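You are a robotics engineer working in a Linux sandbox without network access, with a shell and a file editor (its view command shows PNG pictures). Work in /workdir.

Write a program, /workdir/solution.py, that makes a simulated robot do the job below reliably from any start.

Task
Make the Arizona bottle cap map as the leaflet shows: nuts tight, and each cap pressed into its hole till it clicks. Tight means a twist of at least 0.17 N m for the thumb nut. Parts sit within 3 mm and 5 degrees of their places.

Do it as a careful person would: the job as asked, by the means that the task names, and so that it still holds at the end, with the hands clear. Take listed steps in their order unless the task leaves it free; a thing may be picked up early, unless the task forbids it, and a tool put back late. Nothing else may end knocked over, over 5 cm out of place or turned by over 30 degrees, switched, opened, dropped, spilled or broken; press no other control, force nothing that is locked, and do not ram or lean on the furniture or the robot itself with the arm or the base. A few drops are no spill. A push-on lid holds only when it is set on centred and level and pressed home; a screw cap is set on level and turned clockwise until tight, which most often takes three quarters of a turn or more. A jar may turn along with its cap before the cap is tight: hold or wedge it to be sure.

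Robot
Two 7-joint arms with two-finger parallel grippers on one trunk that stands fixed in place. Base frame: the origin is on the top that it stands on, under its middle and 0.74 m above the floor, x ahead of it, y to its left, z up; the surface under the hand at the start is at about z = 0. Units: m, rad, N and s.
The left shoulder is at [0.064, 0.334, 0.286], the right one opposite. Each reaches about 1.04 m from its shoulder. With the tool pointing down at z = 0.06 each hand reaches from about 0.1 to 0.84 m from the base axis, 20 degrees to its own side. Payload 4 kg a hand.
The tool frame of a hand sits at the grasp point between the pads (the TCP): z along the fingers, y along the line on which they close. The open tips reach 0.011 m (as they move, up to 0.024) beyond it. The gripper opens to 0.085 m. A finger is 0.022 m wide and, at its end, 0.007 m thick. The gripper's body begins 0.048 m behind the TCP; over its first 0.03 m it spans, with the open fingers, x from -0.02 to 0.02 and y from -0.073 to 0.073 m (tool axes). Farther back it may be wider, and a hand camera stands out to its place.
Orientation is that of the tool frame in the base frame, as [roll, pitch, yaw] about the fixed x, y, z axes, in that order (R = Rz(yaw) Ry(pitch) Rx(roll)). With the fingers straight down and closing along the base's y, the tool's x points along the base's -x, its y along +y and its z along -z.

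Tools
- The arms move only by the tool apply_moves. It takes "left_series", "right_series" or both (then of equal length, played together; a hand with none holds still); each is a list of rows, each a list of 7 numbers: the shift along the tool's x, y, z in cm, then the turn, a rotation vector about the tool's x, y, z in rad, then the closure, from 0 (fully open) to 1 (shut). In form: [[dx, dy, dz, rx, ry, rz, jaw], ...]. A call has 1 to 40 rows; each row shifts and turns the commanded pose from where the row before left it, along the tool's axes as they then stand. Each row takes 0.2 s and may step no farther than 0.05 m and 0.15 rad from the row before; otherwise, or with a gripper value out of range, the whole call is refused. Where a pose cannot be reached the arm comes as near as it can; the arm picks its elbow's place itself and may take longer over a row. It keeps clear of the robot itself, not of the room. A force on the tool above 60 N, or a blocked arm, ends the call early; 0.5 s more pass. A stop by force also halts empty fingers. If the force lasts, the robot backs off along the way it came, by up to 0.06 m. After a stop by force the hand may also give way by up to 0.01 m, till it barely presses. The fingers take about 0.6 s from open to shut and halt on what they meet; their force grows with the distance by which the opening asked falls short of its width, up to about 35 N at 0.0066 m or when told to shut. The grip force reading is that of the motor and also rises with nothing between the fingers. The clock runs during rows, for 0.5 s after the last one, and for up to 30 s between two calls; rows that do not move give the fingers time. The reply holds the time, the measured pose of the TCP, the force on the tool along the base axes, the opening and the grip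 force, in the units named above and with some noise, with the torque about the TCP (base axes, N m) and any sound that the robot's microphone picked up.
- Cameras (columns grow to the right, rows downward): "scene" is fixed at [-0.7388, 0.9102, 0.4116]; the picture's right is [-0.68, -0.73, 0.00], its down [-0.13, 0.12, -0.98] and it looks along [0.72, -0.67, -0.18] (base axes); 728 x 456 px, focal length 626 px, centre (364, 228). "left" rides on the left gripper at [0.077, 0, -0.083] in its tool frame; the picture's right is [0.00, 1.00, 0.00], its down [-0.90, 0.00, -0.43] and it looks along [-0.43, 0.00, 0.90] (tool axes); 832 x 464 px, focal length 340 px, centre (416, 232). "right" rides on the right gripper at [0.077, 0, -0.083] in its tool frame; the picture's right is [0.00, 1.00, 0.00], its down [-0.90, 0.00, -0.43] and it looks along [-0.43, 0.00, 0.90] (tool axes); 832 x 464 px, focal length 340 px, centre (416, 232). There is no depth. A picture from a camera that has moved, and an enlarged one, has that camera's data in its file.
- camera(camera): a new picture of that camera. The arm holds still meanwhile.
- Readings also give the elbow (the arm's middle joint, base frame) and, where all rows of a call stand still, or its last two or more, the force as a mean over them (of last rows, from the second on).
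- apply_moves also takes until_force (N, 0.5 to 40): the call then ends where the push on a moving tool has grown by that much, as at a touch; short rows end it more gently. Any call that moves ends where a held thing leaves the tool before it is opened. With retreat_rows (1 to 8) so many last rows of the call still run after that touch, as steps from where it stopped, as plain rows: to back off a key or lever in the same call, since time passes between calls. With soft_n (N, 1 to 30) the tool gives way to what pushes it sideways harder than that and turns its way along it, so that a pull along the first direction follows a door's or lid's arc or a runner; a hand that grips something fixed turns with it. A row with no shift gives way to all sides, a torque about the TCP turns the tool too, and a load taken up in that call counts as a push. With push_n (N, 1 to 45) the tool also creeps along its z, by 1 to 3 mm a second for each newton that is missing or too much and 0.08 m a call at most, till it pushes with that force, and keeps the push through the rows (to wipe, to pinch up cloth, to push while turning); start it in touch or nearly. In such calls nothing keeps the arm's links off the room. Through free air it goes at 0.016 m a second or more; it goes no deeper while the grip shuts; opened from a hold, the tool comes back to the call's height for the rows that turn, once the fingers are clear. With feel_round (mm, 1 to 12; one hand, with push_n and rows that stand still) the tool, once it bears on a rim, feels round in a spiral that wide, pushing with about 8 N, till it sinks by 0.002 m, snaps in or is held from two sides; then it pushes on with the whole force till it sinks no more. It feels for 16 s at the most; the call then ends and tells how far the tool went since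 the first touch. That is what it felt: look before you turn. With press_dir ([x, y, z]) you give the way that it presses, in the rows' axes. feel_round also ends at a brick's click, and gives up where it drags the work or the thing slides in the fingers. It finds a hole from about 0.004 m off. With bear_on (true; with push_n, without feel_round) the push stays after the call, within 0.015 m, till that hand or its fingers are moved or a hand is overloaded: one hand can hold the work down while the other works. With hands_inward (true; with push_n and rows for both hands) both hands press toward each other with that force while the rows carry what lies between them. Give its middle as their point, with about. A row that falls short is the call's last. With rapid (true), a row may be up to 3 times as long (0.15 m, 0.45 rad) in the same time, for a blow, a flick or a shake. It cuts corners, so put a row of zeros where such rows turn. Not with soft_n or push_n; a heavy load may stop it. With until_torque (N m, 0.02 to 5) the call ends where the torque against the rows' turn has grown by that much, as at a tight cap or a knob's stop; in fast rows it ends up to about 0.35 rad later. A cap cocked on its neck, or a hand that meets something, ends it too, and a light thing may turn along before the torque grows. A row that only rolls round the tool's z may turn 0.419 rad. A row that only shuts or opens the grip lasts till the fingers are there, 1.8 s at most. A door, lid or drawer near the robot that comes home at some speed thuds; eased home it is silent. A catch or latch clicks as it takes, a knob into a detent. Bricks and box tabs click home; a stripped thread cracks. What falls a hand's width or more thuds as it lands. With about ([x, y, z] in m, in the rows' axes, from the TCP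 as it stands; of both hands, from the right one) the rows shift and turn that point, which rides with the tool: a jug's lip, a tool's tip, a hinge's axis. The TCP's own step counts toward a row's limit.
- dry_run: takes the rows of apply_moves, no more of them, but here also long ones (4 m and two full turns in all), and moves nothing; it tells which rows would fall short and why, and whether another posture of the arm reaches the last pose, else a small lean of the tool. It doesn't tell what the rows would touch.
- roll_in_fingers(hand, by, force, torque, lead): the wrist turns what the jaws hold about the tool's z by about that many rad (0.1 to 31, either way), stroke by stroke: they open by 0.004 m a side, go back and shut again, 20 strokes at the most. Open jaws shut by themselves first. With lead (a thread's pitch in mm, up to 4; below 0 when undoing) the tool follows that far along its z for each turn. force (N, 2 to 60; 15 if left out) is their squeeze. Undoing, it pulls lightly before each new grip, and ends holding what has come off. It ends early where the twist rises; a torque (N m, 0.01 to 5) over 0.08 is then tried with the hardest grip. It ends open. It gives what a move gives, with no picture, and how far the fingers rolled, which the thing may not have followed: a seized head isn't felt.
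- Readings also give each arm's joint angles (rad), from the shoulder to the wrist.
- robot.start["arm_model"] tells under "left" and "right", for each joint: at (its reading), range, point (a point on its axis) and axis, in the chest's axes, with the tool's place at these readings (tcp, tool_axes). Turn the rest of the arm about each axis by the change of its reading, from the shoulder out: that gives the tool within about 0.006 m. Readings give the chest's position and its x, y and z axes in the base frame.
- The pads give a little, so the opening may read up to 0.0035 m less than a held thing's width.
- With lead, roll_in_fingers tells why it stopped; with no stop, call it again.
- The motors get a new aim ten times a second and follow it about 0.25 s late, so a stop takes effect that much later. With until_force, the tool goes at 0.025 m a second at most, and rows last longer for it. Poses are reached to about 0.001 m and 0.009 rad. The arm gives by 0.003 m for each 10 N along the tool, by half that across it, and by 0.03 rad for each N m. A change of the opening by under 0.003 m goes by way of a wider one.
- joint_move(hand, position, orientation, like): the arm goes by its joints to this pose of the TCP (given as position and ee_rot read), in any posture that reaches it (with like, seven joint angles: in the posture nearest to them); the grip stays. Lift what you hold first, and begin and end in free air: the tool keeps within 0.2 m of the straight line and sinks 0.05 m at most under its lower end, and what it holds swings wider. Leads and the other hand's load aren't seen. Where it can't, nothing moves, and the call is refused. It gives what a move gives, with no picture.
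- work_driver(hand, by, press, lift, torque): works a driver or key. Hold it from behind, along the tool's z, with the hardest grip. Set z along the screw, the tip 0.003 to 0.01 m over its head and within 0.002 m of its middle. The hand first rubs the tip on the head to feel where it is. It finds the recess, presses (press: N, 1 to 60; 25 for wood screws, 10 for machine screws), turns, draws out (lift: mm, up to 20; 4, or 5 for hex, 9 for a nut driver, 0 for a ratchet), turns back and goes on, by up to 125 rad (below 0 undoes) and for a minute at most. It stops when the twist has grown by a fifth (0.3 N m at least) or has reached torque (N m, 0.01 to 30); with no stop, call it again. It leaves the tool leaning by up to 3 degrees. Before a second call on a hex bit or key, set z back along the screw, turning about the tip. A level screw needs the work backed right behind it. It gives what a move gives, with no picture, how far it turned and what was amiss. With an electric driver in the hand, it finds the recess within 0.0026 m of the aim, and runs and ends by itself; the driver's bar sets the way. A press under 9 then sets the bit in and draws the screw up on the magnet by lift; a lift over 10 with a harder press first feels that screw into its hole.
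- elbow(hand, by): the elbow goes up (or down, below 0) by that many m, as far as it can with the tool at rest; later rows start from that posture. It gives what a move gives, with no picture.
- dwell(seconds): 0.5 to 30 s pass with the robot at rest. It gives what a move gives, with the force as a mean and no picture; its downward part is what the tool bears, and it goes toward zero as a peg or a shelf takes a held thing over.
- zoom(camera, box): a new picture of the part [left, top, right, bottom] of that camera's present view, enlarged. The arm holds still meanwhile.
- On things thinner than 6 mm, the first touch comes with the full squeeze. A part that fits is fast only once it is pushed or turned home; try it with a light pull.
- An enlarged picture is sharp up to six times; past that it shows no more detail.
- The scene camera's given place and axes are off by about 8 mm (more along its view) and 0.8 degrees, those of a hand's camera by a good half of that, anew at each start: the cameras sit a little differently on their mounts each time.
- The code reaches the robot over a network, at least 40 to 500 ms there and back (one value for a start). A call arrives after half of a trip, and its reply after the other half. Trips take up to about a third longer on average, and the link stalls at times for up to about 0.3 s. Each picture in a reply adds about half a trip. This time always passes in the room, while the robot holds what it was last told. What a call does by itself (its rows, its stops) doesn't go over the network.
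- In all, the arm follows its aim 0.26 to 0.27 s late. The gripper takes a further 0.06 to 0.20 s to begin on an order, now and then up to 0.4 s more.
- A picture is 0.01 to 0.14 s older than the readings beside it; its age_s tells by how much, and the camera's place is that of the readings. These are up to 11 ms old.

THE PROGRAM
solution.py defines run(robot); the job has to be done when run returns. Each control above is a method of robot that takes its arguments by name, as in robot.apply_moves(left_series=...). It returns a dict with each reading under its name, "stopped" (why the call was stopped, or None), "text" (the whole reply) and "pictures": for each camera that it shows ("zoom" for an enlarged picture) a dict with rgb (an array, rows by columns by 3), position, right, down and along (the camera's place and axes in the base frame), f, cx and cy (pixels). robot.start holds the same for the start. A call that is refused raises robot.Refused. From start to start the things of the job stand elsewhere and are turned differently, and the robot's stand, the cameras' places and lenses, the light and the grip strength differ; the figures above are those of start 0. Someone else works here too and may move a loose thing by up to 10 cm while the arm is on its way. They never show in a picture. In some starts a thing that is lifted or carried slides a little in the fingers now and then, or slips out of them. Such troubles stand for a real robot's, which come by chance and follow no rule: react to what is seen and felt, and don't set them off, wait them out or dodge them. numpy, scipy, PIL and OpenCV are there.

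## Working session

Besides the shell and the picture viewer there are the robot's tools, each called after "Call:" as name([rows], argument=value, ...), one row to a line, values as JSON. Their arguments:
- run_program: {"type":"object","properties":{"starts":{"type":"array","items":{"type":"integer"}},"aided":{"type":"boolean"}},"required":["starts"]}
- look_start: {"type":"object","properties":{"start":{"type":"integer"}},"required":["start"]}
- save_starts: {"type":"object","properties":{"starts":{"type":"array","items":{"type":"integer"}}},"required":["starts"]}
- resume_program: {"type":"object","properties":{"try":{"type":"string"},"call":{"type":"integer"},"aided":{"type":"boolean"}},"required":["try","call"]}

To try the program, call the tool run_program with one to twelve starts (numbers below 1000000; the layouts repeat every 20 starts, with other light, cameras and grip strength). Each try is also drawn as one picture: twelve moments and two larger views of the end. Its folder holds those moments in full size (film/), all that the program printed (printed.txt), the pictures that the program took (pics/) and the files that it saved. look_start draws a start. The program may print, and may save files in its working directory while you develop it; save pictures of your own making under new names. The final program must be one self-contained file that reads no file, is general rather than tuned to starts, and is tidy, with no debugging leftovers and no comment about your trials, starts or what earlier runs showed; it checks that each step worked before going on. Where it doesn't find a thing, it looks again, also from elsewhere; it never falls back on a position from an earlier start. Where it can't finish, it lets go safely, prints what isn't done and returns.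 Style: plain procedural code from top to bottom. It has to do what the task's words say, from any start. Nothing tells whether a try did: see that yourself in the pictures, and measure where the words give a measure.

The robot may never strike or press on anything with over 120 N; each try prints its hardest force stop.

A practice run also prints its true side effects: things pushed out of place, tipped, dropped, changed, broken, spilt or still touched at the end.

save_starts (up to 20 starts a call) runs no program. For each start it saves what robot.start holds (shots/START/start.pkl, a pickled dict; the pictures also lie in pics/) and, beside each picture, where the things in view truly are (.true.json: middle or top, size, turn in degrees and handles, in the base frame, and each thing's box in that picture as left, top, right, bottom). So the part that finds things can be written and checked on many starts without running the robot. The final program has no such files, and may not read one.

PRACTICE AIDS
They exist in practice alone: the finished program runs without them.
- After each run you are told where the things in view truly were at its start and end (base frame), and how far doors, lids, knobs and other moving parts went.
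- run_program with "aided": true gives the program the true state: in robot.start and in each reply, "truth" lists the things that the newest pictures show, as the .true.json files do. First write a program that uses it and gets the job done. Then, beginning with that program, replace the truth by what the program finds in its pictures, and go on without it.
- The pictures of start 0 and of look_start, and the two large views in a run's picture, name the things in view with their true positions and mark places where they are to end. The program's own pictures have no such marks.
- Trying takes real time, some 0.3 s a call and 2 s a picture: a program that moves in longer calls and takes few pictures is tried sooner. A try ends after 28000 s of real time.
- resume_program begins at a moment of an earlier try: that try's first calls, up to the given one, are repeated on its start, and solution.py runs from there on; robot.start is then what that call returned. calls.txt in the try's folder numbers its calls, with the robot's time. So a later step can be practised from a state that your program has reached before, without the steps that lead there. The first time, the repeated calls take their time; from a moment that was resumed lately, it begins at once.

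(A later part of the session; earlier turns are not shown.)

```bash
cd /workdir; cat src/a_head.py src/b_kin.py src/c_move.py
```

```text
"""Assemble the Arizona bottle cap map: spacers, cutout, thumb nuts, then the caps."""
from collections import Counter

import cv2
import numpy as np
from scipy.optimize import least_squares
from scipy.spatial.transform import Rotation

HANDS = ("right", "left")
UP = np.array([0.0, 0.0, 1.0])

# The hand.
FULL_OPEN = 0.085
LENS = np.array([0.077, 0.0, -0.083])
LENS_TILT = 0.445
LENS_AXES = np.array([[0, 1, 0], [-np.cos(LENS_TILT), 0, -np.sin(LENS_TILT)], [-np.sin(LENS_TILT), 0, np.cos(LENS_TILT)]])
WRIST_LENGTH = 0.31
REST = {"right": np.array([-0.1, -0.48, 0.0, 1.42, 0.0, 1.71, 1.57]),
        "left": np.array([-0.25, -0.6, 0.0, 1.45, 0.0, 1.8, 1.57])}
OVERVIEW = (("left", (0.33, 0.24, 0.43), 200), ("left", (0.40, 0.10, 0.45), -10), ("left", (0.22, -0.10, 0.43), -110),
            ("right", (0.43, -0.24, 0.43), 10), ("right", (0.34, -0.22, 0.43), 170))

# The kit. Places on the map are (east, north) from the middle of the cutout.
SIZE = {"spacer": (0.009, 0.012), "nut": (0.0125, 0.015), "cap": (0.0155, 0.0063)}
RING_RADIUS = 0.0093
RING_EDGES = (0.00875, 0.0099)
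PROFILES = {"spacer": ((3.8, -6), (8.5, -6), (9, -5.5), (9, 5.5), (8.5, 6), (3.8, 6)),
            "nut": ((3.5, -7.5), (11.5, -7.5), (12.4, -6.5), (12.4, 6.5), (11.5, 7.5)),
            "cap": ((15.5, -3.1), (13.4, 2.3), (12.6, 3.1), (9.9, 3.1), (8.75, 3.1))}
CAP_INSIDE = (0.0126, 0.0023)
SQUARE = np.array([(-1, -1), (1, -1), (1, 1), (-1, 1)])
PLAQUE_CORNERS = SQUARE * [0.125, 0.140]
PLAQUE_TOP = 0.020
STUD_TOP = 0.047
TRAY_CORNERS = SQUARE * [0.123, 0.150]
TRAY_TOP = 0.010
PEG_TOP = 0.0181
PEG_RADIUS = 0.012
CAP_TOP_ON_PEG = 0.0243
CUTOUT_BOUNDS = SQUARE * [0.101, 0.120]
CUTOUT_THICKNESS = 0.006
CUTOUT_BALANCE = np.array([0.0075, 0.0044])
CUTOUT_TOP_ON_REST = 0.044
MAP_TOP = PLAQUE_TOP + SIZE["spacer"][1] + CUTOUT_THICKNESS
STUDS = np.array([(-56.1, 101.0), (82.8, 101.0), (21.9, -96.0)]) / 1000
HOLES = np.array([(-13.05, 96.6), (39.8, 96.7), (-40.05, 55.8), (13.4, 55.85), (66.8, 55.85),
                  (-40.0, 8.95), (13.4, 9.0), (66.85, 9.05), (-40.1, -35.9), (13.35, -35.9),
                  (66.85, -35.9), (-24.1, -75.9), (69.0, -86.0)]) / 1000
HOLE_RIMS = ((0.0165, 0.0), (0.0134, -0.0019))
MAP_ON_PLAQUE = np.array([-0.0015, 0.0056])
HOLE_COLOURS = ("yellow", "yellow", "red", "yellow", "red", "red", "white", "red",
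                "blue", "blue", "blue", "blue", "blue")
OUTLINE = np.array([(-74.5, 120), (101, 120), (101, -120), (30.2, -120), (-101, -71), (-98.2, -61.2),
                    (-91, -59.7), (-89.1, -52), (-97.1, -47), (-98.1, -33.2), (-91.1, -24), (-88.1, -4.1),
                    (-78.4, 5.1), (-86.9, 13.9), (-95.1, 30.5), (-94.2, 38.7), (-97, 56.9), (-98.9, 81.2),
                    (-86.9, 82.8), (-80.9, 78.4), (-74.5, 86)]) / 1000
LETTERING = ((-0.11, -0.13), (-0.012, -0.114))
SEAT_HEIGHT = {"spacer": 0.026, "nut": 0.0455, "cap": 0.039}
THREAD_PITCH = 0.001
TONES = {"nut": (0.85, 0.2), "white": (0.03, 0.02), "red": (0.2, 1.25), "yellow": (1.9, 0.18), "blue": (-0.6, -0.42)}
AREA = ((0.0, -0.6), (0.7, 0.7))
LEAFLET_HALF = 0.213
LEAFLET_HEIGHT = 0.265
LEAFLET_LEAN = 0.155
LEAFLET_DEPTH = 0.195

# How the parts are handled.
HOVER = 0.06
SEAT_HOVER = {"spacer": 0.06, "nut": 0.045, "cap": 0.03}
SIDES = np.arange(24) * np.pi / 12
LEANS = np.radians([0, -8, 8, -15, 15, -22, 22, -30, 30, -40, 40, 50, 60])
TIPS_ABOVE_FOOT = {"spacer": 0.0025, "nut": 0.0045}
SKIRT_LEAN = 0.41
SKIRT_SQUEEZE = 0.0238
RIM_SQUEEZE = 0.027
CAP_RELEASE = 0.0345
FACE_ROLL = 0.7
NUDGES = np.array([(0, 0), (0, 0.0015), (0, 0.003), (0.004, 0), (-0.004, 0)])
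DRAW_REACH = 0.024
DRAG_PUSH = 4
RELAY_COST = 3.0
SURE_SCORE = {"spacer": 0.41, "nut": 0.44, "cap": 0.33}
LEAN_RANGE = np.radians([-60, 74])
HOLE_PAIRS = ((5, 6), (6, 7), (3, 6), (6, 9), (2, 3), (3, 4), (8, 9), (9, 10), (2, 5), (5, 8), (4, 7), (7, 10))
NUT_GRIP_HEIGHT = MAP_TOP + 0.0285
NUT_WIDTH = 0.0246
RUNNING_SQUEEZE = 15
TIGHT = 0.18
CUTOUT = ("cutout", 0)
STEPS = ([("spacer", place) for place in range(3)] + [CUTOUT] + [("nut", place) for place in range(3)]
         + [(name, place) for place, name in enumerate(HOLE_COLOURS)])

world = {}


class Trouble(Exception):
    """A step went wrong, and may be tried again."""


class Refusal(Trouble):
    """The robot would not carry out a call."""


class Missing(Trouble):
    """A part is nowhere to be found."""


# ---------------------------------------------------------------- geometry

def unit(v):
    return v / np.maximum(np.linalg.norm(v, axis=-1, keepdims=True), 1e-12)


def wrap(angle):
    return (angle + np.pi) % (2 * np.pi) - np.pi


def heading(angle):
    angle = np.asarray(angle, float)
    return np.stack([np.cos(angle), np.sin(angle), np.zeros_like(angle)], -1)


def turned(points, angle):
    c, s = np.cos(angle), np.sin(angle)
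    return np.asarray(points) @ np.array([[c, s], [-s, c]])


def placed(pose, points, z=None):
    """Points of a flat thing with pose (x, y, yaw), in the base frame."""
    flat = turned(points, pose[2]) + pose[:2]
    return flat if z is None else np.concatenate([flat, np.full(flat.shape[:-1] + (1,), z)], -1)


def tool_axes(side, lean=0.0):
    """Fingers down with the camera toward azimuth side, leaned about the closing line."""
    side, lean = np.broadcast_arrays(np.asarray(side, float), np.asarray(lean, float))
    out = heading(side)
    c, s = np.cos(lean)[..., None], np.sin(lean)[..., None]
    return np.stack([c * out + s * UP, heading(side - np.pi / 2), s * out - c * UP], -1)


def side_of(tool):
    return np.arctan2(tool[1, 0], tool[0, 0])


def lean_of(tool):
    return np.arcsin(tool[..., 2, 0])


def tip_reach(opening):
    """How far the finger tips stand beyond the TCP."""
    return float(np.interp(opening, [0, 0.017, 0.026, 0.034, 0.051, 0.068, 0.085],
                           [0.0241, 0.0243, 0.0239, 0.0232, 0.0208, 0.0168, 0.0108]))


# ---------------------------------------------------------------- arm model

def forward(hand, joints):
    """Joint points, joint axes, TCP and tool axes for an array of postures."""
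    model = world["robot"].start["arm_model"][hand]
    joints = np.atleast_2d(joints)
    turn = np.tile(np.eye(3), (len(joints), 1, 1))
    shift = np.tile(np.array(world["robot"].start["chest position"], float), (len(joints), 1))
    points, axes = [], []
    for i in range(7):
        point, axis = np.array(model["point"][i]), unit(np.array(model["axis"][i]))
        points.append(turn @ point + shift)
        axes.append(turn @ axis)
        step = Rotation.from_rotvec(np.outer(joints[:, i] - model["at"][i], axis)).as_matrix()
        turn = turn @ step
        shift = points[-1] - turn @ point
    tool = Rotation.from_matrix(np.array(model["tool_axes"]).T).as_matrix()
    return np.stack(points, 1), np.stack(axes, 1), turn @ np.array(model["tcp"]) + shift, turn @ tool


def postures(hand, tcp, tool, swing):
    """Elbow-up postures for tool poses, with the third joint at swing, and how well each suits the arm."""
    points, axes, _, _ = forward(hand, np.zeros(7))
    reach = tcp - WRIST_LENGTH * tool[:, :, 2] - points[0, 1]
    ahead = np.cross(axes[0, 1], UP)
    joints = np.tile([0.0, 0.5, 0.0, 1.7, 0.0, 0.9, 0.0], (len(tcp), 1))
    joints[:, 0] = np.sign(axes[0, 0, 2]) * wrap(np.arctan2(reach[:, 1], reach[:, 0]) - np.arctan2(ahead[1], ahead[0]))
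    joints[:, 2] = swing
    _, axes, _, now = forward(hand, joints)
    roll = np.arctan2((tool[:, :, 0] * now[:, :, 1]).sum(1), (tool[:, :, 0] * now[:, :, 0]).sum(1))
    joints[:, 6] = roll * np.sign((axes[:, 6] * now[:, :, 2]).sum(1))
    free = [0, 1, 3, 4, 5, 6]
    for _ in range(22):
        points, axes, at, now = forward(hand, joints)
        error = np.hstack([tcp - at, 0.25 * Rotation.from_matrix(tool @ now.transpose(0, 2, 1)).as_rotvec()])
        slope = np.concatenate([np.cross(axes, at[:, None] - points), 0.25 * axes], 2)[:, free]
        step = np.linalg.solve(slope @ slope.transpose(0, 2, 1) + 1e-4 * np.eye(6), slope @ error[..., None])[..., 0]
        joints[:, free] += step / np.maximum(1, np.abs(step).max(1, keepdims=True) / 0.4)
    joints = wrap(joints)
    limits = np.array(world["robot"].start["arm_model"][hand]["range"])
    spare = np.minimum(joints - limits[:, 0], limits[:, 1] - joints) - [0.1, 0.1, 0.1, 0.05, 0.15, 0.08, 0.15]
    good = (np.linalg.norm(error, axis=1) < 0.001) & (spare.min(1) > 0) & (joints[:, 3] > 0.35)
    awkward = (np.maximum(0, 0.25 - spare).sum(1) * 2 + 2 * np.maximum(0, 0.5 - np.abs(joints[:, 5]))
               + np.maximum(0, 0.8 - joints[:, 3]) + 0.4 * np.abs(joints[:, 2]) + 0.15 * np.abs(joints[:, 4]))
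    return joints, np.where(good, awkward, np.inf)


def hand_balls(opening):
    """Balls (x, y, z, radius) in the tool frame that cover the hand above its finger pads."""
    balls = [(0, 0, z, 0.040) for z in (-0.115, -0.15, -0.19, -0.23)]
    balls += [(0, 0, -0.07, 0.028), (-0.036, 0, -0.092, 0.024), (-0.036, 0, -0.112, 0.024),
              (0.082, 0, -0.100, 0.022), (0.05, 0, -0.118, 0.012)]
    balls += [(0.058, y, -0.152, 0.024) for y in (-0.028, 0, 0.028)]
    knuckle = tip_reach(opening) - 0.048
    for sign in (-1, 1):
        balls += [(0, sign * (opening / 2 + 0.014), knuckle, 0.019),
                  (0, sign * (0.034 + opening / 4), knuckle - 0.024, 0.020),
                  (0, sign * (0.046 + opening / 8), knuckle - 0.048, 0.020)]
    return np.array(balls, float)


def finger_balls(opening):
    """Balls in the tool frame that cover the two fingers."""
    tip = tip_reach(opening)
    rows = [(0.0035, 0.0035, 0.0036), (0.006, 0.013, 0.006), (0.007, 0.026, 0.008)]
    return np.array([(x * (0.011 - radius), sign * (opening / 2 + out), tip - back, radius)
                     for sign in (-1, 1) for out, back, radius in rows for x in (-1, 0, 1)])


def carried(balls, tcp, tool):
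    """Centres of tool-frame balls for an array of tool poses."""
    return tcp[:, None] + balls[:, :3] @ tool.transpose(0, 2, 1)


def arm_balls(hand, joints):
    """Centres and radii of balls over the links from the upper arm to the wrist, with the tool pose."""
    points, _, tcp, tool = forward(hand, joints)
    shoulder, elbow, wrist = points[:, 1], points[:, 3], points[:, 5]
    centres = [shoulder + t * (elbow - shoulder) for t in (0.2, 0.4, 0.6, 0.8, 1)]
    centres += [elbow + t * (wrist - elbow) for t in (0.25, 0.5, 0.75, 1)] + [wrist + 0.045 * tool[:, :, 2]]
    radii = [0.062, 0.056, 0.056, 0.062, 0.072, 0.06, 0.05, 0.05, 0.058, 0.05]
    return np.stack(centres, 1), np.array(radii), tcp, tool


# ---------------------------------------------------------------- clearance

def from_segment(points, a, b):
    a, b = np.array(a, float), np.array(b, float)
    t = np.clip((points - a) @ (b - a) / ((b - a) @ (b - a)), 0, 1)
    return np.linalg.norm(points - a - t[..., None] * (b - a), axis=-1)


def outside(*gaps):
    gaps = np.stack(np.broadcast_arrays(*gaps))
    return np.linalg.norm(np.maximum(gaps, 0), axis=0) + np.minimum(gaps.max(0), 0)


def from_outline(points, corners):
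    """Distance of flat points from a polygon, below zero inside it."""
    gaps, inside = np.inf, False
    for (x, y), (dx, dy) in zip(corners, np.roll(corners, -1, 0) - corners):
        u, v = points[..., 0] - x, points[..., 1] - y
        t = np.clip((u * dx + v * dy) / (dx * dx + dy * dy), 0, 1)
        gaps = np.minimum(gaps, (u - t * dx) ** 2 + (v - t * dy) ** 2)
        inside = inside ^ (((v > 0) != (v > dy)) & ((u * dy < v * dx) == (dy > 0)))
    return np.where(inside, -1, 1) * np.sqrt(gaps)


def from_block(points, pose, corners, top):
    return outside(from_outline(turned(points[..., :2] - pose[:2], -pose[2]), corners), points[..., 2] - top)


def from_post(points, at, radius, top):
    return outside(np.linalg.norm(points[..., :2] - at[:2], axis=-1) - radius, points[..., 2] - top)


def from_room(points):
    """Distance from the walls with their shelf and window, the leaflet and the robot's mast."""
    x, y, z = points[..., 0], points[..., 1], points[..., 2]
    back, side = world["back wall"] - x, y - world["side wall"]
    foot, half = world["leaflet"]
    local = turned(points[..., :2] - foot[:2], -foot[2])
    face = (z * LEAFLET_LEAN - local[..., 0] * LEAFLET_HEIGHT) / np.hypot(LEAFLET_LEAN, LEAFLET_HEIGHT)
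    wedge = np.maximum.reduce([face, z - LEAFLET_HEIGHT, local[..., 0] - LEAFLET_DEPTH])
    return np.minimum.reduce([
        back, side, outside(back - 0.225, 0.79 - z), outside(side - 0.069, x - world["sill end"], 0.48 - z, z - 0.6),
        outside(side - 0.025, x - world["sill end"], 0.48 - z),
        outside(wedge, np.abs(local[..., 1]) - half),
        from_segment(points, (-0.012, 0, 0.1), (-0.19, 0, 0.8)) - 0.024,
        outside(np.abs(x + 0.025) - 0.1, np.abs(y) - 0.035, z - 0.125),
        from_post(points, np.zeros(2), 0.05, 0.08)])


def from_kit(points, but=None):
    """Distance from the table and what lies on it, leaving out one part."""
    gaps = [points[..., 2]]
    gaps += [from_block(points, *block) for block in world["blocks"].values()]
    gaps += [from_post(points, *post) for posts in world["posts"].values() for post in posts]
    for part in world["loose"]:
        if part is not but:
            radius, height = SIZE[part["kind"]]
            lying = np.sqrt(max(0, 1 - part["axis"][2] ** 2))
            top = part["centre"][2] + radius * lying + height / 2 * abs(part["axis"][2])
            gaps.append(from_post(points, part["centre"], radius + 0.003 * lying, top))
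    return np.minimum.reduce(gaps)


def clearance(hand, joints, opening, other_joints):
    """For each posture, the least gap between the arm, fingers aside, and everything else."""
    links, link_radii, tcp, tool = arm_balls(hand, joints)
    balls = hand_balls(opening)
    centres = np.concatenate([links, carried(balls, tcp, tool)], 1)
    radii = np.concatenate([link_radii, balls[:, 3]])
    gaps = from_room(centres)
    gaps[:, len(link_radii):] = np.minimum(gaps[:, len(link_radii):], from_kit(centres[:, len(link_radii):]) + 0.006)
    theirs, their_radii, their_tcp, their_tool = arm_balls(other_hand(hand), other_joints)
    their_hand = their_tcp[0] - np.outer([0.0, 0.08, 0.15, 0.22], their_tool[0, :, 2])
    for centre, radius in zip([*theirs[0], *their_hand], [*their_radii, 0.06, 0.1, 0.085, 0.045]):
        gaps = np.minimum(gaps, np.linalg.norm(centres - centre, axis=-1) - radius - 0.01)
    for name in HANDS:
        base = world["bases"][name]
        column = np.minimum(from_post(centres, base, 0.05, 0.28),
                            np.linalg.norm(centres - [*base, 0.285], axis=-1) - 0.075)
        first = 7 if name == hand else 0
        gaps[:, first:] = np.minimum(gaps, column)[:, first:]
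    gaps = (gaps - radii).min(1)
    for posture in world["blocked"][hand]:
        theirs, _, their_tcp, _ = arm_balls(hand, posture)
        apart = np.maximum(np.linalg.norm(links - theirs, axis=-1).max(1), np.linalg.norm(tcp - their_tcp, axis=-1))
        gaps = np.minimum(gaps, 0.3 * apart - 0.01)
    return gaps


def finger_clearance(tcp, tool, balls, but=None):
    centres = carried(balls, tcp, tool)
    return (np.minimum(from_room(centres), from_kit(centres, but)) - balls[:, 3]).min(1)


# ---------------------------------------------------------------- moving

def other_hand(hand):
    return HANDS[1 - HANDS.index(hand)]


def reading(hand, name):
    return world["reply"][hand + "_" + name]


def joints_of(hand):
    return np.array(reading(hand, "joint angles"), float)


def pose_of(hand):
    return np.array(reading(hand, "position")), Rotation.from_euler("xyz", reading(hand, "ee_rot")).as_matrix()


def is_empty(hand):
    return reading(hand, "gripper_width") < world["asked opening"][hand] + 0.0012


def call(control, **arguments):
    """Use a control that moves, keep its readings, and notice a click or a part that slips out."""
    try:
        reply = world["reply"] = getattr(world["robot"], control)(**arguments)
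    except world["robot"].Refused as refusal:
        raise Refusal(f"{control} was refused: {refusal}") from None
    world["clicked"] |= "snap" in reply["text"]
    held = world["held"]
    if held and (is_empty(held["hand"]) or "left the tool" in (reply["stopped"] or "")):
        world["held"] = None
        world["lost at"].append(pose_of(held["hand"])[0])
        raise Trouble(f"the {held['name']} slipped out of the {held['hand']} hand")
    return reply


def play(hand, steps, **options):
    """Run rows of (shift in m, turn in rad), both in the tool's axes, at the present grip."""
    closure = float(np.clip(1 - world["asked opening"][hand] / FULL_OPEN, 0, 1))
    rows = [[*(100 * float(v) for v in step[:3]), *(float(v) for v in step[3:]), closure] for step in steps]
    return call("apply_moves", **{hand + "_series": rows}, **options)


def set_jaws(hand, opening):
    world["asked opening"][hand] = opening
    return play(hand, np.zeros((1, 6)))


def slide(hand, tcp, tool=None, step=0.03, **options):
    """Move the tool along a straight line."""
    at, axes = pose_of(hand)
    turn = np.zeros(3) if tool is None else Rotation.from_matrix(axes.T @ tool).as_rotvec()
    count = int(np.clip(np.ceil(max(np.linalg.norm(tcp - at) / step, np.linalg.norm(turn) / 0.12)), 1, 40))
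    steps = []
    for _ in range(count):
        steps.append([*(axes.T @ (tcp - at) / count), *(turn / count)])
        axes = axes @ Rotation.from_rotvec(turn / count).as_matrix()
    return play(hand, steps, **options)


def lift(hand, height, step=0.02):
    return slide(hand, pose_of(hand)[0] + height * UP, step=step)


def settle(hand, tcp, tool):
    """Slide to a pose, and correct what the arm leaves over."""
    for share in (1, 0.6, *[0.5] * 7):
        at, axes = pose_of(hand)
        turn = Rotation.from_matrix(axes.T @ tool).as_rotvec()
        if np.linalg.norm((at - tcp)[:2]) < 0.00055 and abs(at[2] - tcp[2]) < 0.0007 and np.linalg.norm(turn) < 0.009:
            return
        if slide(hand, at + share * (tcp - at), axes @ Rotation.from_rotvec(share * turn).as_matrix())["stopped"]:
            raise Trouble(f"the {hand} hand met something")


def way_is_free(hand, start, goal, margin):
    """Whether the joints can go straight from one posture to the other."""
    t = np.linspace(0, 1, 8 + int(16 * np.abs(goal - start).max()))[:, None]
    joints = start + t * (goal - start)
    _, _, tcp, tool = forward(hand, joints)
    opening = reading(hand, "gripper_width")
    load = world["held"]["balls"] if world["held"] and world["held"]["hand"] == hand else []
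    gaps = np.minimum(clearance(hand, joints, opening, joints_of(other_hand(hand))),
                      finger_clearance(tcp, tool, np.vstack([finger_balls(opening), *load])))
    wanted = np.interp(t[:, 0], [0, 0.3, 0.7, 1], [min(gaps[0], margin), margin, margin, min(gaps[-1], margin)]) - 0.004
    stray = from_segment(tcp, tcp[0], tcp[-1] + 1e-6).max()
    return (gaps >= wanted).all() and stray < 0.17 and tcp[:, 2].min() > min(tcp[0, 2], tcp[-1, 2]) - 0.035


def detours(hand, start, goal, spread):
    """Free postures around the straight way between two others, the nearest first, and last the start with its elbow upright."""
    random = world["random"]
    vias = start + np.clip(random.uniform(-0.3, 1.3, (300, 1)), 0, 1) * (goal - start)
    change = spread * random.uniform([-0.7, -0.7, -0.2, -0.7, 0, 0, 0], [0.7, 0.15, 0.2, 0.5, 0, 0, 0], (300, 7))
    change[:, 5] = -change[:, 1] - change[:, 3]
    vias += change * random.uniform(0.1, 1, (300, 1))
    vias[::2, 6] = random.choice([start[6], goal[6]], 150)
    limits = np.array(world["robot"].start["arm_model"][hand]["range"])
    vias = vias[((vias > limits[:, 0] + 0.05) & (vias < limits[:, 1] - 0.05)).all(1) & (vias[:, 3] > 0.35)]
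    vias = vias[clearance(hand, vias, reading(hand, "gripper_width"), joints_of(other_hand(hand))) > 0.02]
    upright, awkward = postures(hand, forward(hand, start)[2], tool_axes([0.0]), 0.0)
    upright[:, 6] = start[6]
    order = np.argsort(np.linalg.norm(vias - start, axis=1) + np.linalg.norm(vias - goal, axis=1))
    return [*vias[order], *upright[np.isfinite(awkward)]]


def route(hand, goal):
    """Postures that lead to the goal, by way of one or two others where the straight way is not free."""
    start = joints_of(hand)
    for margin, spread in ((0.018, 1), (0.013, 1.4), (0.007, 1.4)):
        if way_is_free(hand, start, goal, margin):
            return [goal]
        firsts, lasts = [], []
        for via in detours(hand, start, goal, spread):
            first, last = way_is_free(hand, start, via, margin), way_is_free(hand, via, goal, margin)
            if first and last:
                return [via, goal]
            firsts += [via] * int(first)
            lasts += [via] * int(last)
        for first in firsts[::max(1, len(firsts) // 15)]:
            for last in lasts[::max(1, len(lasts) // 15)]:
                if way_is_free(hand, first, last, margin):
                    return [first, last, goal]
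    raise Trouble(f"no free way for the {hand} arm")


def move_joints(hand, posture):
    """Go straight to a posture by the joints, and tell why the arm did not get there, if it did not."""
    _, _, tcp, tool = forward(hand, posture)
    reply = call("joint_move", hand=hand, position=tcp[0].tolist(), like=posture.tolist(),
                 orientation=Rotation.from_matrix(tool[0]).as_euler("xyz").tolist())
    return reply["stopped"] or ("it fell short" if np.linalg.norm(pose_of(hand)[0] - tcp[0]) > 0.02 else "")


def swing(hand, posture, splits=3):
    """Go to a posture; where the robot refuses, by way of the one halfway. A blocked arm goes back, and shuns that spot."""
    start = joints_of(hand)
    try:
        why = move_joints(hand, posture)
    except Refusal:
        if not splits:
            raise
        swing(hand, (start + posture) / 2, splits - 1)
        return swing(hand, posture, splits - 1)
    if "left the tool" in why:
        why = move_joints(hand, posture)
    if why:
        world["blocked"][hand].append(joints_of(hand))
        move_joints(hand, start)
        raise Trouble(f"the {hand} arm was stopped on its way: {why}")


def travel(hand, goal):
    """Go to a posture, clear of everything known."""
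    for posture in route(hand, goal):
        swing(hand, posture)


def at_rest(hand):
    return np.abs(joints_of(hand) - REST[hand])[:6].max() < 0.1


def make_room(hand):
    """Take the other arm out of the way of this one."""
    other = other_hand(hand)
    if not at_rest(other):
        travel(other, np.append(REST[other][:6], joints_of(other)[6]))
```

```bash
cd /workdir; cat src/d_cam.py src/e_edges.py src/e_fit.py src/f_calib.py
```

```text
# ---------------------------------------------------------------- cameras

def mounted(picture, mount):
    """The camera of a picture, corrected by how it truly sits on its mount."""
    given = Rotation.from_matrix(np.array([picture["right"], picture["down"], picture["along"]]).T).as_matrix()
    return {"at": np.array(picture["position"]) + given @ mount[:3],
            "axes": given @ Rotation.from_rotvec(mount[3:]).as_matrix(),
            "f": picture["f"], "centre": np.array([picture["cx"], picture["cy"]])}


def tool_of(picture):
    """The pose of the tool when its camera took a picture."""
    tool = np.array([picture["right"], picture["down"], picture["along"]]).T @ LENS_AXES
    return np.array(picture["position"]) - tool @ LENS, tool


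def as_view(hand, picture, opening):
    view = mounted(picture, world["mount"][hand])
    view.update(hand=hand, picture=picture, opening=opening, rgb=picture["rgb"].astype(np.float32))
    return view


def project(view, points):
    local = (np.asarray(points) - view["at"]) @ view["axes"]
    return local[..., :2] / np.maximum(local[..., 2:], 1e-3) * view["f"] + view["centre"]


def on_level(view, pixels, z):
    """Where the rays through pixels meet the level plane at z."""
    flat = (np.asarray(pixels, float) - view["centre"]) / view["f"]
    rays = np.concatenate([flat, np.ones_like(flat[..., :1])], -1) @ view["axes"].T
    return view["at"] + rays * (z - view["at"][2]) / rays[..., 2:]


def present_view(hand):
    """The hand's camera as it stands now, without taking a picture."""
    tcp, tool = pose_of(hand)
    right, down, along = LENS_AXES @ tool.T
    picture = dict(world["robot"].start["pictures"][hand], position=tcp + tool @ LENS, right=right, down=down, along=along)
    return as_view(hand, picture, reading(hand, "gripper_width"))


def in_tool_frame(view):
    tcp, tool = pose_of(view["hand"])
    return dict(view, at=(view["at"] - tcp) @ tool, axes=tool.T @ view["axes"], free=unblocked(view))


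def snap(hand, target=None, width=0.06):
    """A picture of the hand's camera; with a target, enlarged to show that width around it."""
    if target is None:
        picture = world["robot"].camera(camera=hand)["pictures"][hand]
    else:
        view = present_view(hand)
        size = np.array(view["rgb"].shape[1::-1], float)
        half = size / 2 * np.clip(width * view["f"] / ((target - view["at"]) @ view["axes"][:, 2]) / size[1], 0.17, 1)
        middle = np.clip(project(view, target), half, size - half)
        box = [*(middle - half).tolist(), *(middle + half).tolist()]
        picture = world["robot"].zoom(camera=hand, box=box)["pictures"]["zoom"]
    return as_view(hand, picture, reading(hand, "gripper_width"))


def look_from(hand, lens, sides, leans=(LENS_TILT,)):
    """Take the camera to a place, with the first side and lean that the arm can take there."""
    side, lean = (v.ravel() for v in np.meshgrid(sides, leans))
    tools = tool_axes(side, lean)
    joints, awkward = postures(hand, np.asarray(lens) - tools @ LENS, tools, 0.0)
    fits = np.isfinite(awkward) & (clearance(hand, joints, reading(hand, "gripper_width"), REST[other_hand(hand)]) > 0.011)
    if not fits.any():
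        raise Trouble(f"the {hand} camera cannot get to {np.round(lens, 2)}")
    travel(hand, joints[fits.argmax()])


def hidden(lens, points):
    """Whether the room or the robot's stand lies between a lens and points."""
    blocked = False
    for t in np.linspace(0, 0.85, 12) ** 1.5:
        way = points + t * (lens - points)
        gaps = [from_room(way)] + [from_post(way, base, 0.05, 0.36) for base in world["bases"].values()]
        blocked = blocked | (np.minimum.reduce(gaps) < 0.004)
    return blocked


def plan_look(hand, target, distance, sides=SIDES, leans=(0.0, 0.22, LENS_TILT, 0.8)):
    """The cheapest posture in which the camera faces a target, and its cost."""
    side, lean, scale = (v.ravel() for v in np.meshgrid(sides, leans, (1, 1.3)))
    tool = tool_axes(side, lean)
    lens = target - (distance * scale)[:, None] * (tool @ LENS_AXES[2])
    tcp, opening = lens - tool @ LENS, reading(hand, "gripper_width")
    joints, cost = postures(hand, tcp, tool, 0.0)
    gaps = np.minimum(clearance(hand, joints, opening, REST[other_hand(hand)]), finger_clearance(tcp, tool, finger_balls(opening)))
    cost += 0.15 * np.abs(joints - joints_of(hand)).max(1) + 2 * (scale - 1) + 30 * np.maximum(0, 0.03 - gaps)
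    cost[(gaps < 0.012) | hidden(lens, target + 0.01 * UP)] = np.inf
    return joints[cost.argmin()], cost.min()


def can_look(target, distance, **choices):
    return any(np.isfinite(plan_look(hand, target, distance, **choices)[1]) for hand in HANDS)


def look_at(target, distance, hands=HANDS, **choices):
    """Bring a camera to face a target, and tell whose it is."""
    plans = {hand: plan_look(hand, target, distance, **choices) for hand in hands}
    hand = min(hands, key=lambda name: plans[name][1] + 0.5 * (not at_rest(other_hand(name))))
    if np.isinf(plans[hand][1]):
        raise Trouble(f"no camera can be brought to look at {np.round(target, 2)}")
    make_room(hand)
    travel(hand, plans[hand][0])
    return hand


def watcher(target):
    """The hand whose camera already has a good sight of a place, if any."""
    for hand in HANDS:
        view = present_view(hand)
        way = view["at"] - target
        if (np.linalg.norm(way) < 0.36 and unit(way)[2] > 0.8 and not hidden(view["at"], target + 0.01 * UP)
                and in_sight(view, target + 0.025 * heading(SIDES)).all()):
            return hand
    return None


def close_up(target, width=0.08):
    return snap(watcher(target) or look_at(target, 0.26), target, width)


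def overview():
    """Pictures of the whole work area."""
    views = []
    for hand, lens, side in OVERVIEW:
        make_room(hand)
        look_from(hand, lens + world["random"].uniform(-0.012, 0.012, 3), np.radians(side + np.array([0, 20, -20, 45, -45])))
        if world["asked opening"][hand] < FULL_OPEN:
            set_jaws(hand, FULL_OPEN)
        views.append(snap(hand))
    return views

# ---------------------------------------------------------------- edges in pictures

def sample(view, points, image=None):
    pixels = (project(view, points) - 0.5).astype(np.float32)
    return cv2.remap(view["rgb"] if image is None else image, pixels[..., 0], pixels[..., 1], cv2.INTER_LINEAR)


def unblocked(view):
    """A mask of the pixels that the camera's own hand does not cover."""
    if "free" not in view:
        free = np.ones(view["rgb"].shape[:2], np.float32)
        tcp, tool = tool_of(view["picture"])
        tip, half = tip_reach(view["opening"]), view["opening"] / 2
        for sign in (-1, 1):
            pad = [(x, sign * (half + y), tip + z) for x in (-0.012, 0.012)
                   for y, z in ((-0.0007, 0.001), (0.008, 0.001), (0.016, -0.007), (-0.0007, -0.04), (0.02, -0.04))]
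            links = [(x, sign * y, z) for x in (-0.02, 0.02)
                     for y, z in ((half, tip - 0.038), (half + 0.03, tip - 0.034), (0.075, -0.05), (0.0, -0.05))]
            for corners in (pad, links):
                outline = project(view, tcp + np.array(corners) @ tool.T).clip(-9000, 9000).astype(np.int32)
                cv2.fillConvexPoly(free, cv2.convexHull(outline), 0)
        view["free"] = cv2.erode(free, np.ones((5, 5)), borderValue=0)
    return view["free"]


def in_sight(view, points):
    shape = np.shape(points)[:-1]
    return sample(view, np.reshape(points, (-1, shape[-1] if shape else 1, 3)), unblocked(view)).reshape(shape) > 0.99


def level_grid(low, high, cell, z):
    """Points of a level plane, with x along the rows and y along the columns."""
    x, y = np.meshgrid(*map(np.arange, low, high, np.broadcast_to(cell, 2)), indexing="ij")
    return np.stack([x, y, np.full_like(x, z)], -1)


def edge_field(image, blur, faint):
    """Edge directions as doubled angles; of length 1 where the contrast is well above faint."""
    image = cv2.GaussianBlur(np.log(image + 15), (0, 0), blur)
    slope = (np.gradient(image, axis=0) + 1j * np.gradient(image, axis=1)) * blur
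    return ((slope ** 2).sum(-1) / ((np.abs(slope) ** 2).sum(-1) + faint ** 2)).astype(np.complex64)


def match(field, cells, normals):
    """How well an outline lies on edges, for each cell as its origin."""
    size = int(np.abs(cells).max()) + 2
    kernel = np.zeros((2 * size + 1, 2 * size + 1), np.complex64)
    rows, columns = np.round(cells + size).astype(int).T
    np.add.at(kernel, (rows, columns), (normals[:, 0] + 1j * normals[:, 1]) ** 2 / len(cells))
    return sum(cv2.filter2D(np.ascontiguousarray(part(field)), -1, np.ascontiguousarray(part(kernel)),
                            borderType=cv2.BORDER_CONSTANT) for part in (np.real, np.imag))


def peaks(score, apart, least):
    """Rows and columns of the local maxima, the best first."""
    found = np.argwhere((score >= cv2.dilate(score, np.ones((2 * apart + 1,) * 2))) & (score > least))
    return found[np.argsort(-score[tuple(found.T)])]


def circle(centre, radius, count):
    """Points and normals of a flat circle."""
    normals = heading(np.arange(count) * 2 * np.pi / count)[:, :2]
    return centre + radius * normals, normals


def polygon(corners, spacing):
    """Points and normals along a flat, closed outline."""
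    points, normals = [], []
    for a, b in zip(corners, np.roll(corners, -1, 0)):
        count = max(1, int(np.linalg.norm(b - a) / spacing))
        points.append(a + np.outer((np.arange(count) + 0.5) / count, b - a))
        normals.append(np.tile(turned(unit(b - a), np.pi / 2), (count, 1)))
    return np.vstack(points), np.vstack(normals)


def level_field(views, grid, blur, faint=0.02):
    """The edges on a level plane, as a mean over the views that see each point."""
    total, count = 0, 0
    for view in views:
        free = cv2.erode(sample(view, grid, unblocked(view)), np.ones((5, 5)))
        total = total + edge_field(sample(view, grid), blur, faint) * free
        count = count + free
    return total / np.maximum(count, 1)


def search_outline(views, outline, z, low, high, yaws, cell=0.003):
    """The pose and the score at which a flat outline best lies on the edges within an area."""
    points, normals = outline
    grid = level_grid(low, high, cell, z)
    field = level_field(views, grid, 1.0)
    best = (None, -1.0)
    for yaw in yaws:
        score = match(field, turned(points, yaw) / cell, turned(normals, yaw))
        if score.max() > best[1]:
            best = (np.array([*grid.reshape(-1, 3)[score.argmax(), :2], yaw]), score.max())
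    return best


# ---------------------------------------------------------------- fitting outlines

def blurred(view, sigma):
    """The picture in log colours, blurred by about sigma pixels."""
    level = int(np.clip(round(2 * np.log2(sigma)), -1, 6))
    if level not in view:
        view[level] = cv2.GaussianBlur(np.log(view["rgb"] + 15), (0, 0), 2 ** (level / 2))
    return view[level]


def edges_near(view, points, tangents, reach):
    """For outline points: their normals across the line of sight, the way to the edge nearby, and its clearness."""
    rays = points - view["at"]
    pixel = np.median(rays @ view["axes"][:, 2]) / view["f"]
    step = max(reach / 6, 0.6 * pixel)
    normals = unit(np.cross(tangents, rays))
    beside = unit(np.cross(rays, normals))
    ticks = np.arange(-8, 9)
    line = points[:, None] + step * ticks[:, None] * normals[:, None]
    image = blurred(view, 0.8 * step / pixel)
    left, middle, right = (sample(view, line + side * step * beside[:, None], image) for side in (-1, 0, 1))
    across = np.linalg.norm(np.gradient(left + middle + right, axis=1), axis=-1) / 3
    clear = across ** 2 / (across ** 2 + 2 * ((right - left) ** 2).sum(-1) + 0.012 ** 2)
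    crest = (across[:, 1:-1] > across[:, :-2]) & (across[:, 1:-1] >= across[:, 2:])
    merit = crest * (clear * across ** 0.3 * np.exp(-(ticks / 6) ** 2))[:, 1:-1]
    rows, best = np.arange(len(points)), merit.argmax(1) + 1
    before, here, after = (across[rows, best + i] for i in (-1, 0, 1))
    ways = step * (ticks[best] + np.clip((after - before) / (4 * here - 2 * after - 2 * before + 1e-9), -0.5, 0.5))
    return normals, ways, clear[rows, best] * crest.any(1), step


def fit_outline(views, outline, centre, turn, slack, reaches):
    """Move a thing till its outline lies on edges. slack is how freely it shifts and turns; gives the pose and a score."""
    moved, score = np.zeros(6), 0.0
    for reach in np.repeat(reaches, 2):
        slopes, ways, clears, steps = [], [], [], []
        for view in views:
            points, tangents = outline((view["at"] - centre) @ turn)
            points, tangents = centre + points @ turn.T, tangents @ turn.T
            seen = in_sight(view, points)
            if seen.sum() > 8:
                normals, way, clear, step = edges_near(view, points[seen], tangents[seen], reach)
                slopes.append(np.hstack([normals, np.cross(points[seen] - centre, normals)]) * slack / step)
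                ways.append(way / step)
                clears.append(clear)
        if not ways:
            return centre, turn, 0.0
        slopes, ways, clears = np.vstack(slopes), np.concatenate(ways), np.concatenate(clears)
        change = np.zeros(6)
        for spread in (5, 3, 2, 1.5):
            weights = clears / (1 + ((ways - slopes @ change) / spread) ** 2) ** 2 / 8
            change = np.linalg.solve((slopes.T * weights) @ slopes + np.eye(6), (slopes.T * weights) @ ways - moved)
        moved += change
        centre, turn = centre + (change * slack)[:3], Rotation.from_rotvec((change * slack)[3:]).as_matrix() @ turn
        score = (clears * np.exp(-((ways - slopes @ change) / 2) ** 2)).sum() / (len(ways) + 6)
    return centre, turn, score


def round_outline(eye, profile, count=48):
    """Points and tangents of what an eye sees of a round thing with a profile of (radius, z) in mm."""
    radius, z = np.array([(0, profile[0][1]), *profile, (0, profile[-1][1])]).T / 1000
    out = heading(np.arange(count) * 2 * np.pi / count)
    circles = radius[:, None, None] * out + z[:, None, None] * UP
    normals = np.diff(z)[:, None, None] * out - np.diff(radius)[:, None, None] * UP
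    facing = ((eye - circles[1:]) * normals).sum(-1) > 0
    on_end = np.isin(z[1:-1], z[[0, -1]])[:, None] & (abs(eye[2]) > 0.2 * np.linalg.norm(eye))
    drawn = (facing[1:] != facing[:-1]) | (facing[1:] & on_end)
    points, tangents = [circles[1:-1][drawn]], [np.cross(UP, circles[1:-1][drawn])]
    i = np.diff(z).argmax()
    widening, length, aside = radius[i + 1] - radius[i], z[i + 1] - z[i], max(np.hypot(*eye[:2]), 1e-9)
    cosine = (radius[i] + (eye[2] - z[i]) * widening / length) / aside
    if abs(cosine) < 0.9:
        along = np.linspace(0, 1, int(count * length / (6 * radius[i]) * aside / np.linalg.norm(eye)) + 2)[1:-1, None]
        for out in heading(np.arctan2(eye[1], eye[0]) + np.array([-1, 1]) * np.arccos(cosine)):
            rise = widening * out + length * UP
            points.append(radius[i] * out + z[i] * UP + along * rise)
            tangents.append(np.tile(rise, (len(along), 1)))
    return np.vstack(points), np.vstack(tangents)


def cap_outline(eye):
    """The outline of a cap, with the edge of its inner floor where that shows through its mouth."""
    radius, z = CAP_INSIDE
    floor, tangents = raised(circle(0, radius, 48), z)
    mouth = floor + (eye - floor) * (z + SIZE["cap"][1] / 2) / max(z - eye[2], 0.01)
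    shown = np.linalg.norm(mouth[:, :2], axis=1) < 0.0148
    return joined([round_outline(eye, PROFILES["cap"]), (floor[shown], tangents[shown])])


def part_outline(kind):
    return cap_outline if kind == "cap" else lambda eye: round_outline(eye, PROFILES[kind])


def with_axis(axis):
    """A turn that takes z to an axis."""
    return Rotation.align_vectors([axis], [UP])[0].as_matrix()


# ---------------------------------------------------------------- calibration

def ring_centre(view, whiteness, centre):
    """The middle of the ring printed on a level cap, or None where no clean ring shows."""
    _, normals = circle(0, 1, 40)
    offsets = np.linspace(-0.0024, 0.0024, 25)
    basis = np.column_stack([normals, np.ones(len(normals))])
    for _ in range(3):
        flat = centre[:2] + normals[:, None] * (RING_RADIUS + offsets)[:, None]
        across = sample(view, np.dstack([flat, np.full(flat.shape[:2], centre[2])]), whiteness)
        across = across - np.linspace(across[:, 0], across[:, -1], len(offsets)).T
        across *= np.sign(across.sum())
        weight = np.maximum(across - 0.3 * across.max(1, keepdims=True), 1e-9)
        found = weight @ offsets / weight.sum(1)
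        change = np.linalg.lstsq(basis, found, rcond=None)[0]
        centre = centre + [change[0], change[1], 0]
    clean = np.std(found - basis @ change) < 0.0003 and abs(change[2]) < 0.0009
    return centre if clean and in_sight(view, centre + 0.011 * heading(SIDES)).all() else None


def rings_in(view):
    """The rings of the caps that stand on their pegs."""
    cell = 0.0008
    grid = level_grid((0.05, -0.6), (0.65, 0.15), cell, CAP_TOP_ON_PEG)
    whiteness = view["rgb"].min(-1)
    off = np.linalg.norm(np.mgrid[-14:15, -14:15], axis=0) * cell - RING_RADIUS
    kernel = (1 - (off / 0.001) ** 2) * np.exp(-(off / 0.001) ** 2 / 2)
    flat = sample(view, grid, whiteness)
    inside = (np.abs(off) < 0.0022).astype(np.float32)
    kernel = ((kernel - np.average(kernel, weights=inside)) * inside).astype(np.float32)
    mean, square = (cv2.filter2D(image, -1, inside / inside.sum()) for image in (flat, flat ** 2))
    score = cv2.filter2D(flat, -1, kernel) / np.sqrt((np.abs(square - mean ** 2) + 4) * inside.sum() * (kernel ** 2).sum())
    found = [ring_centre(view, whiteness, grid[tuple(at)]) for at in peaks(np.abs(score), 18, 0.35)[:25]]
    return np.array([centre for centre in found if centre is not None]).reshape(-1, 3)


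def fit_mount(hand, views):
    """Find how the camera sits on the hand, from the same rings seen from several sides."""
    for _ in range(2):
        places, seen = [], []
        for view in views:
            view.update(mounted(view["picture"], world["mount"][hand]))
            for centre in rings_in(view):
                known = [i for i, place in enumerate(places) if np.linalg.norm(place - centre) < 0.03]
                seen.append((view["picture"], known[0] if known else len(places), project(view, centre)))
                places += [] if known else [centre]

        def misses(x):
            cameras = {id(view["picture"]): mounted(view["picture"], x[:6]) for view in views}
            rings = np.column_stack([x[6:].reshape(-1, 2), np.full(len(places), CAP_TOP_ON_PEG)])
            return np.concatenate([project(cameras[id(picture)], rings[i]) - pixel for picture, i, pixel in seen]
                                  + [x[:6] / [0.03, 0.03, 0.03, 0.06, 0.06, 0.06]])

        if len(seen) - len(places) < 8:
            return False
        fit = least_squares(misses, [*world["mount"][hand], *np.array(places)[:, :2].ravel()],
                            loss="soft_l1", f_scale=0.2, x_scale=0.001)
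        world["mount"][hand] = fit.x[:6]
    for view in views:
        view.update(mounted(view["picture"], fit.x[:6]))
        view.pop("free", None)
    return np.median(np.abs(fit.fun)) < 0.3
```

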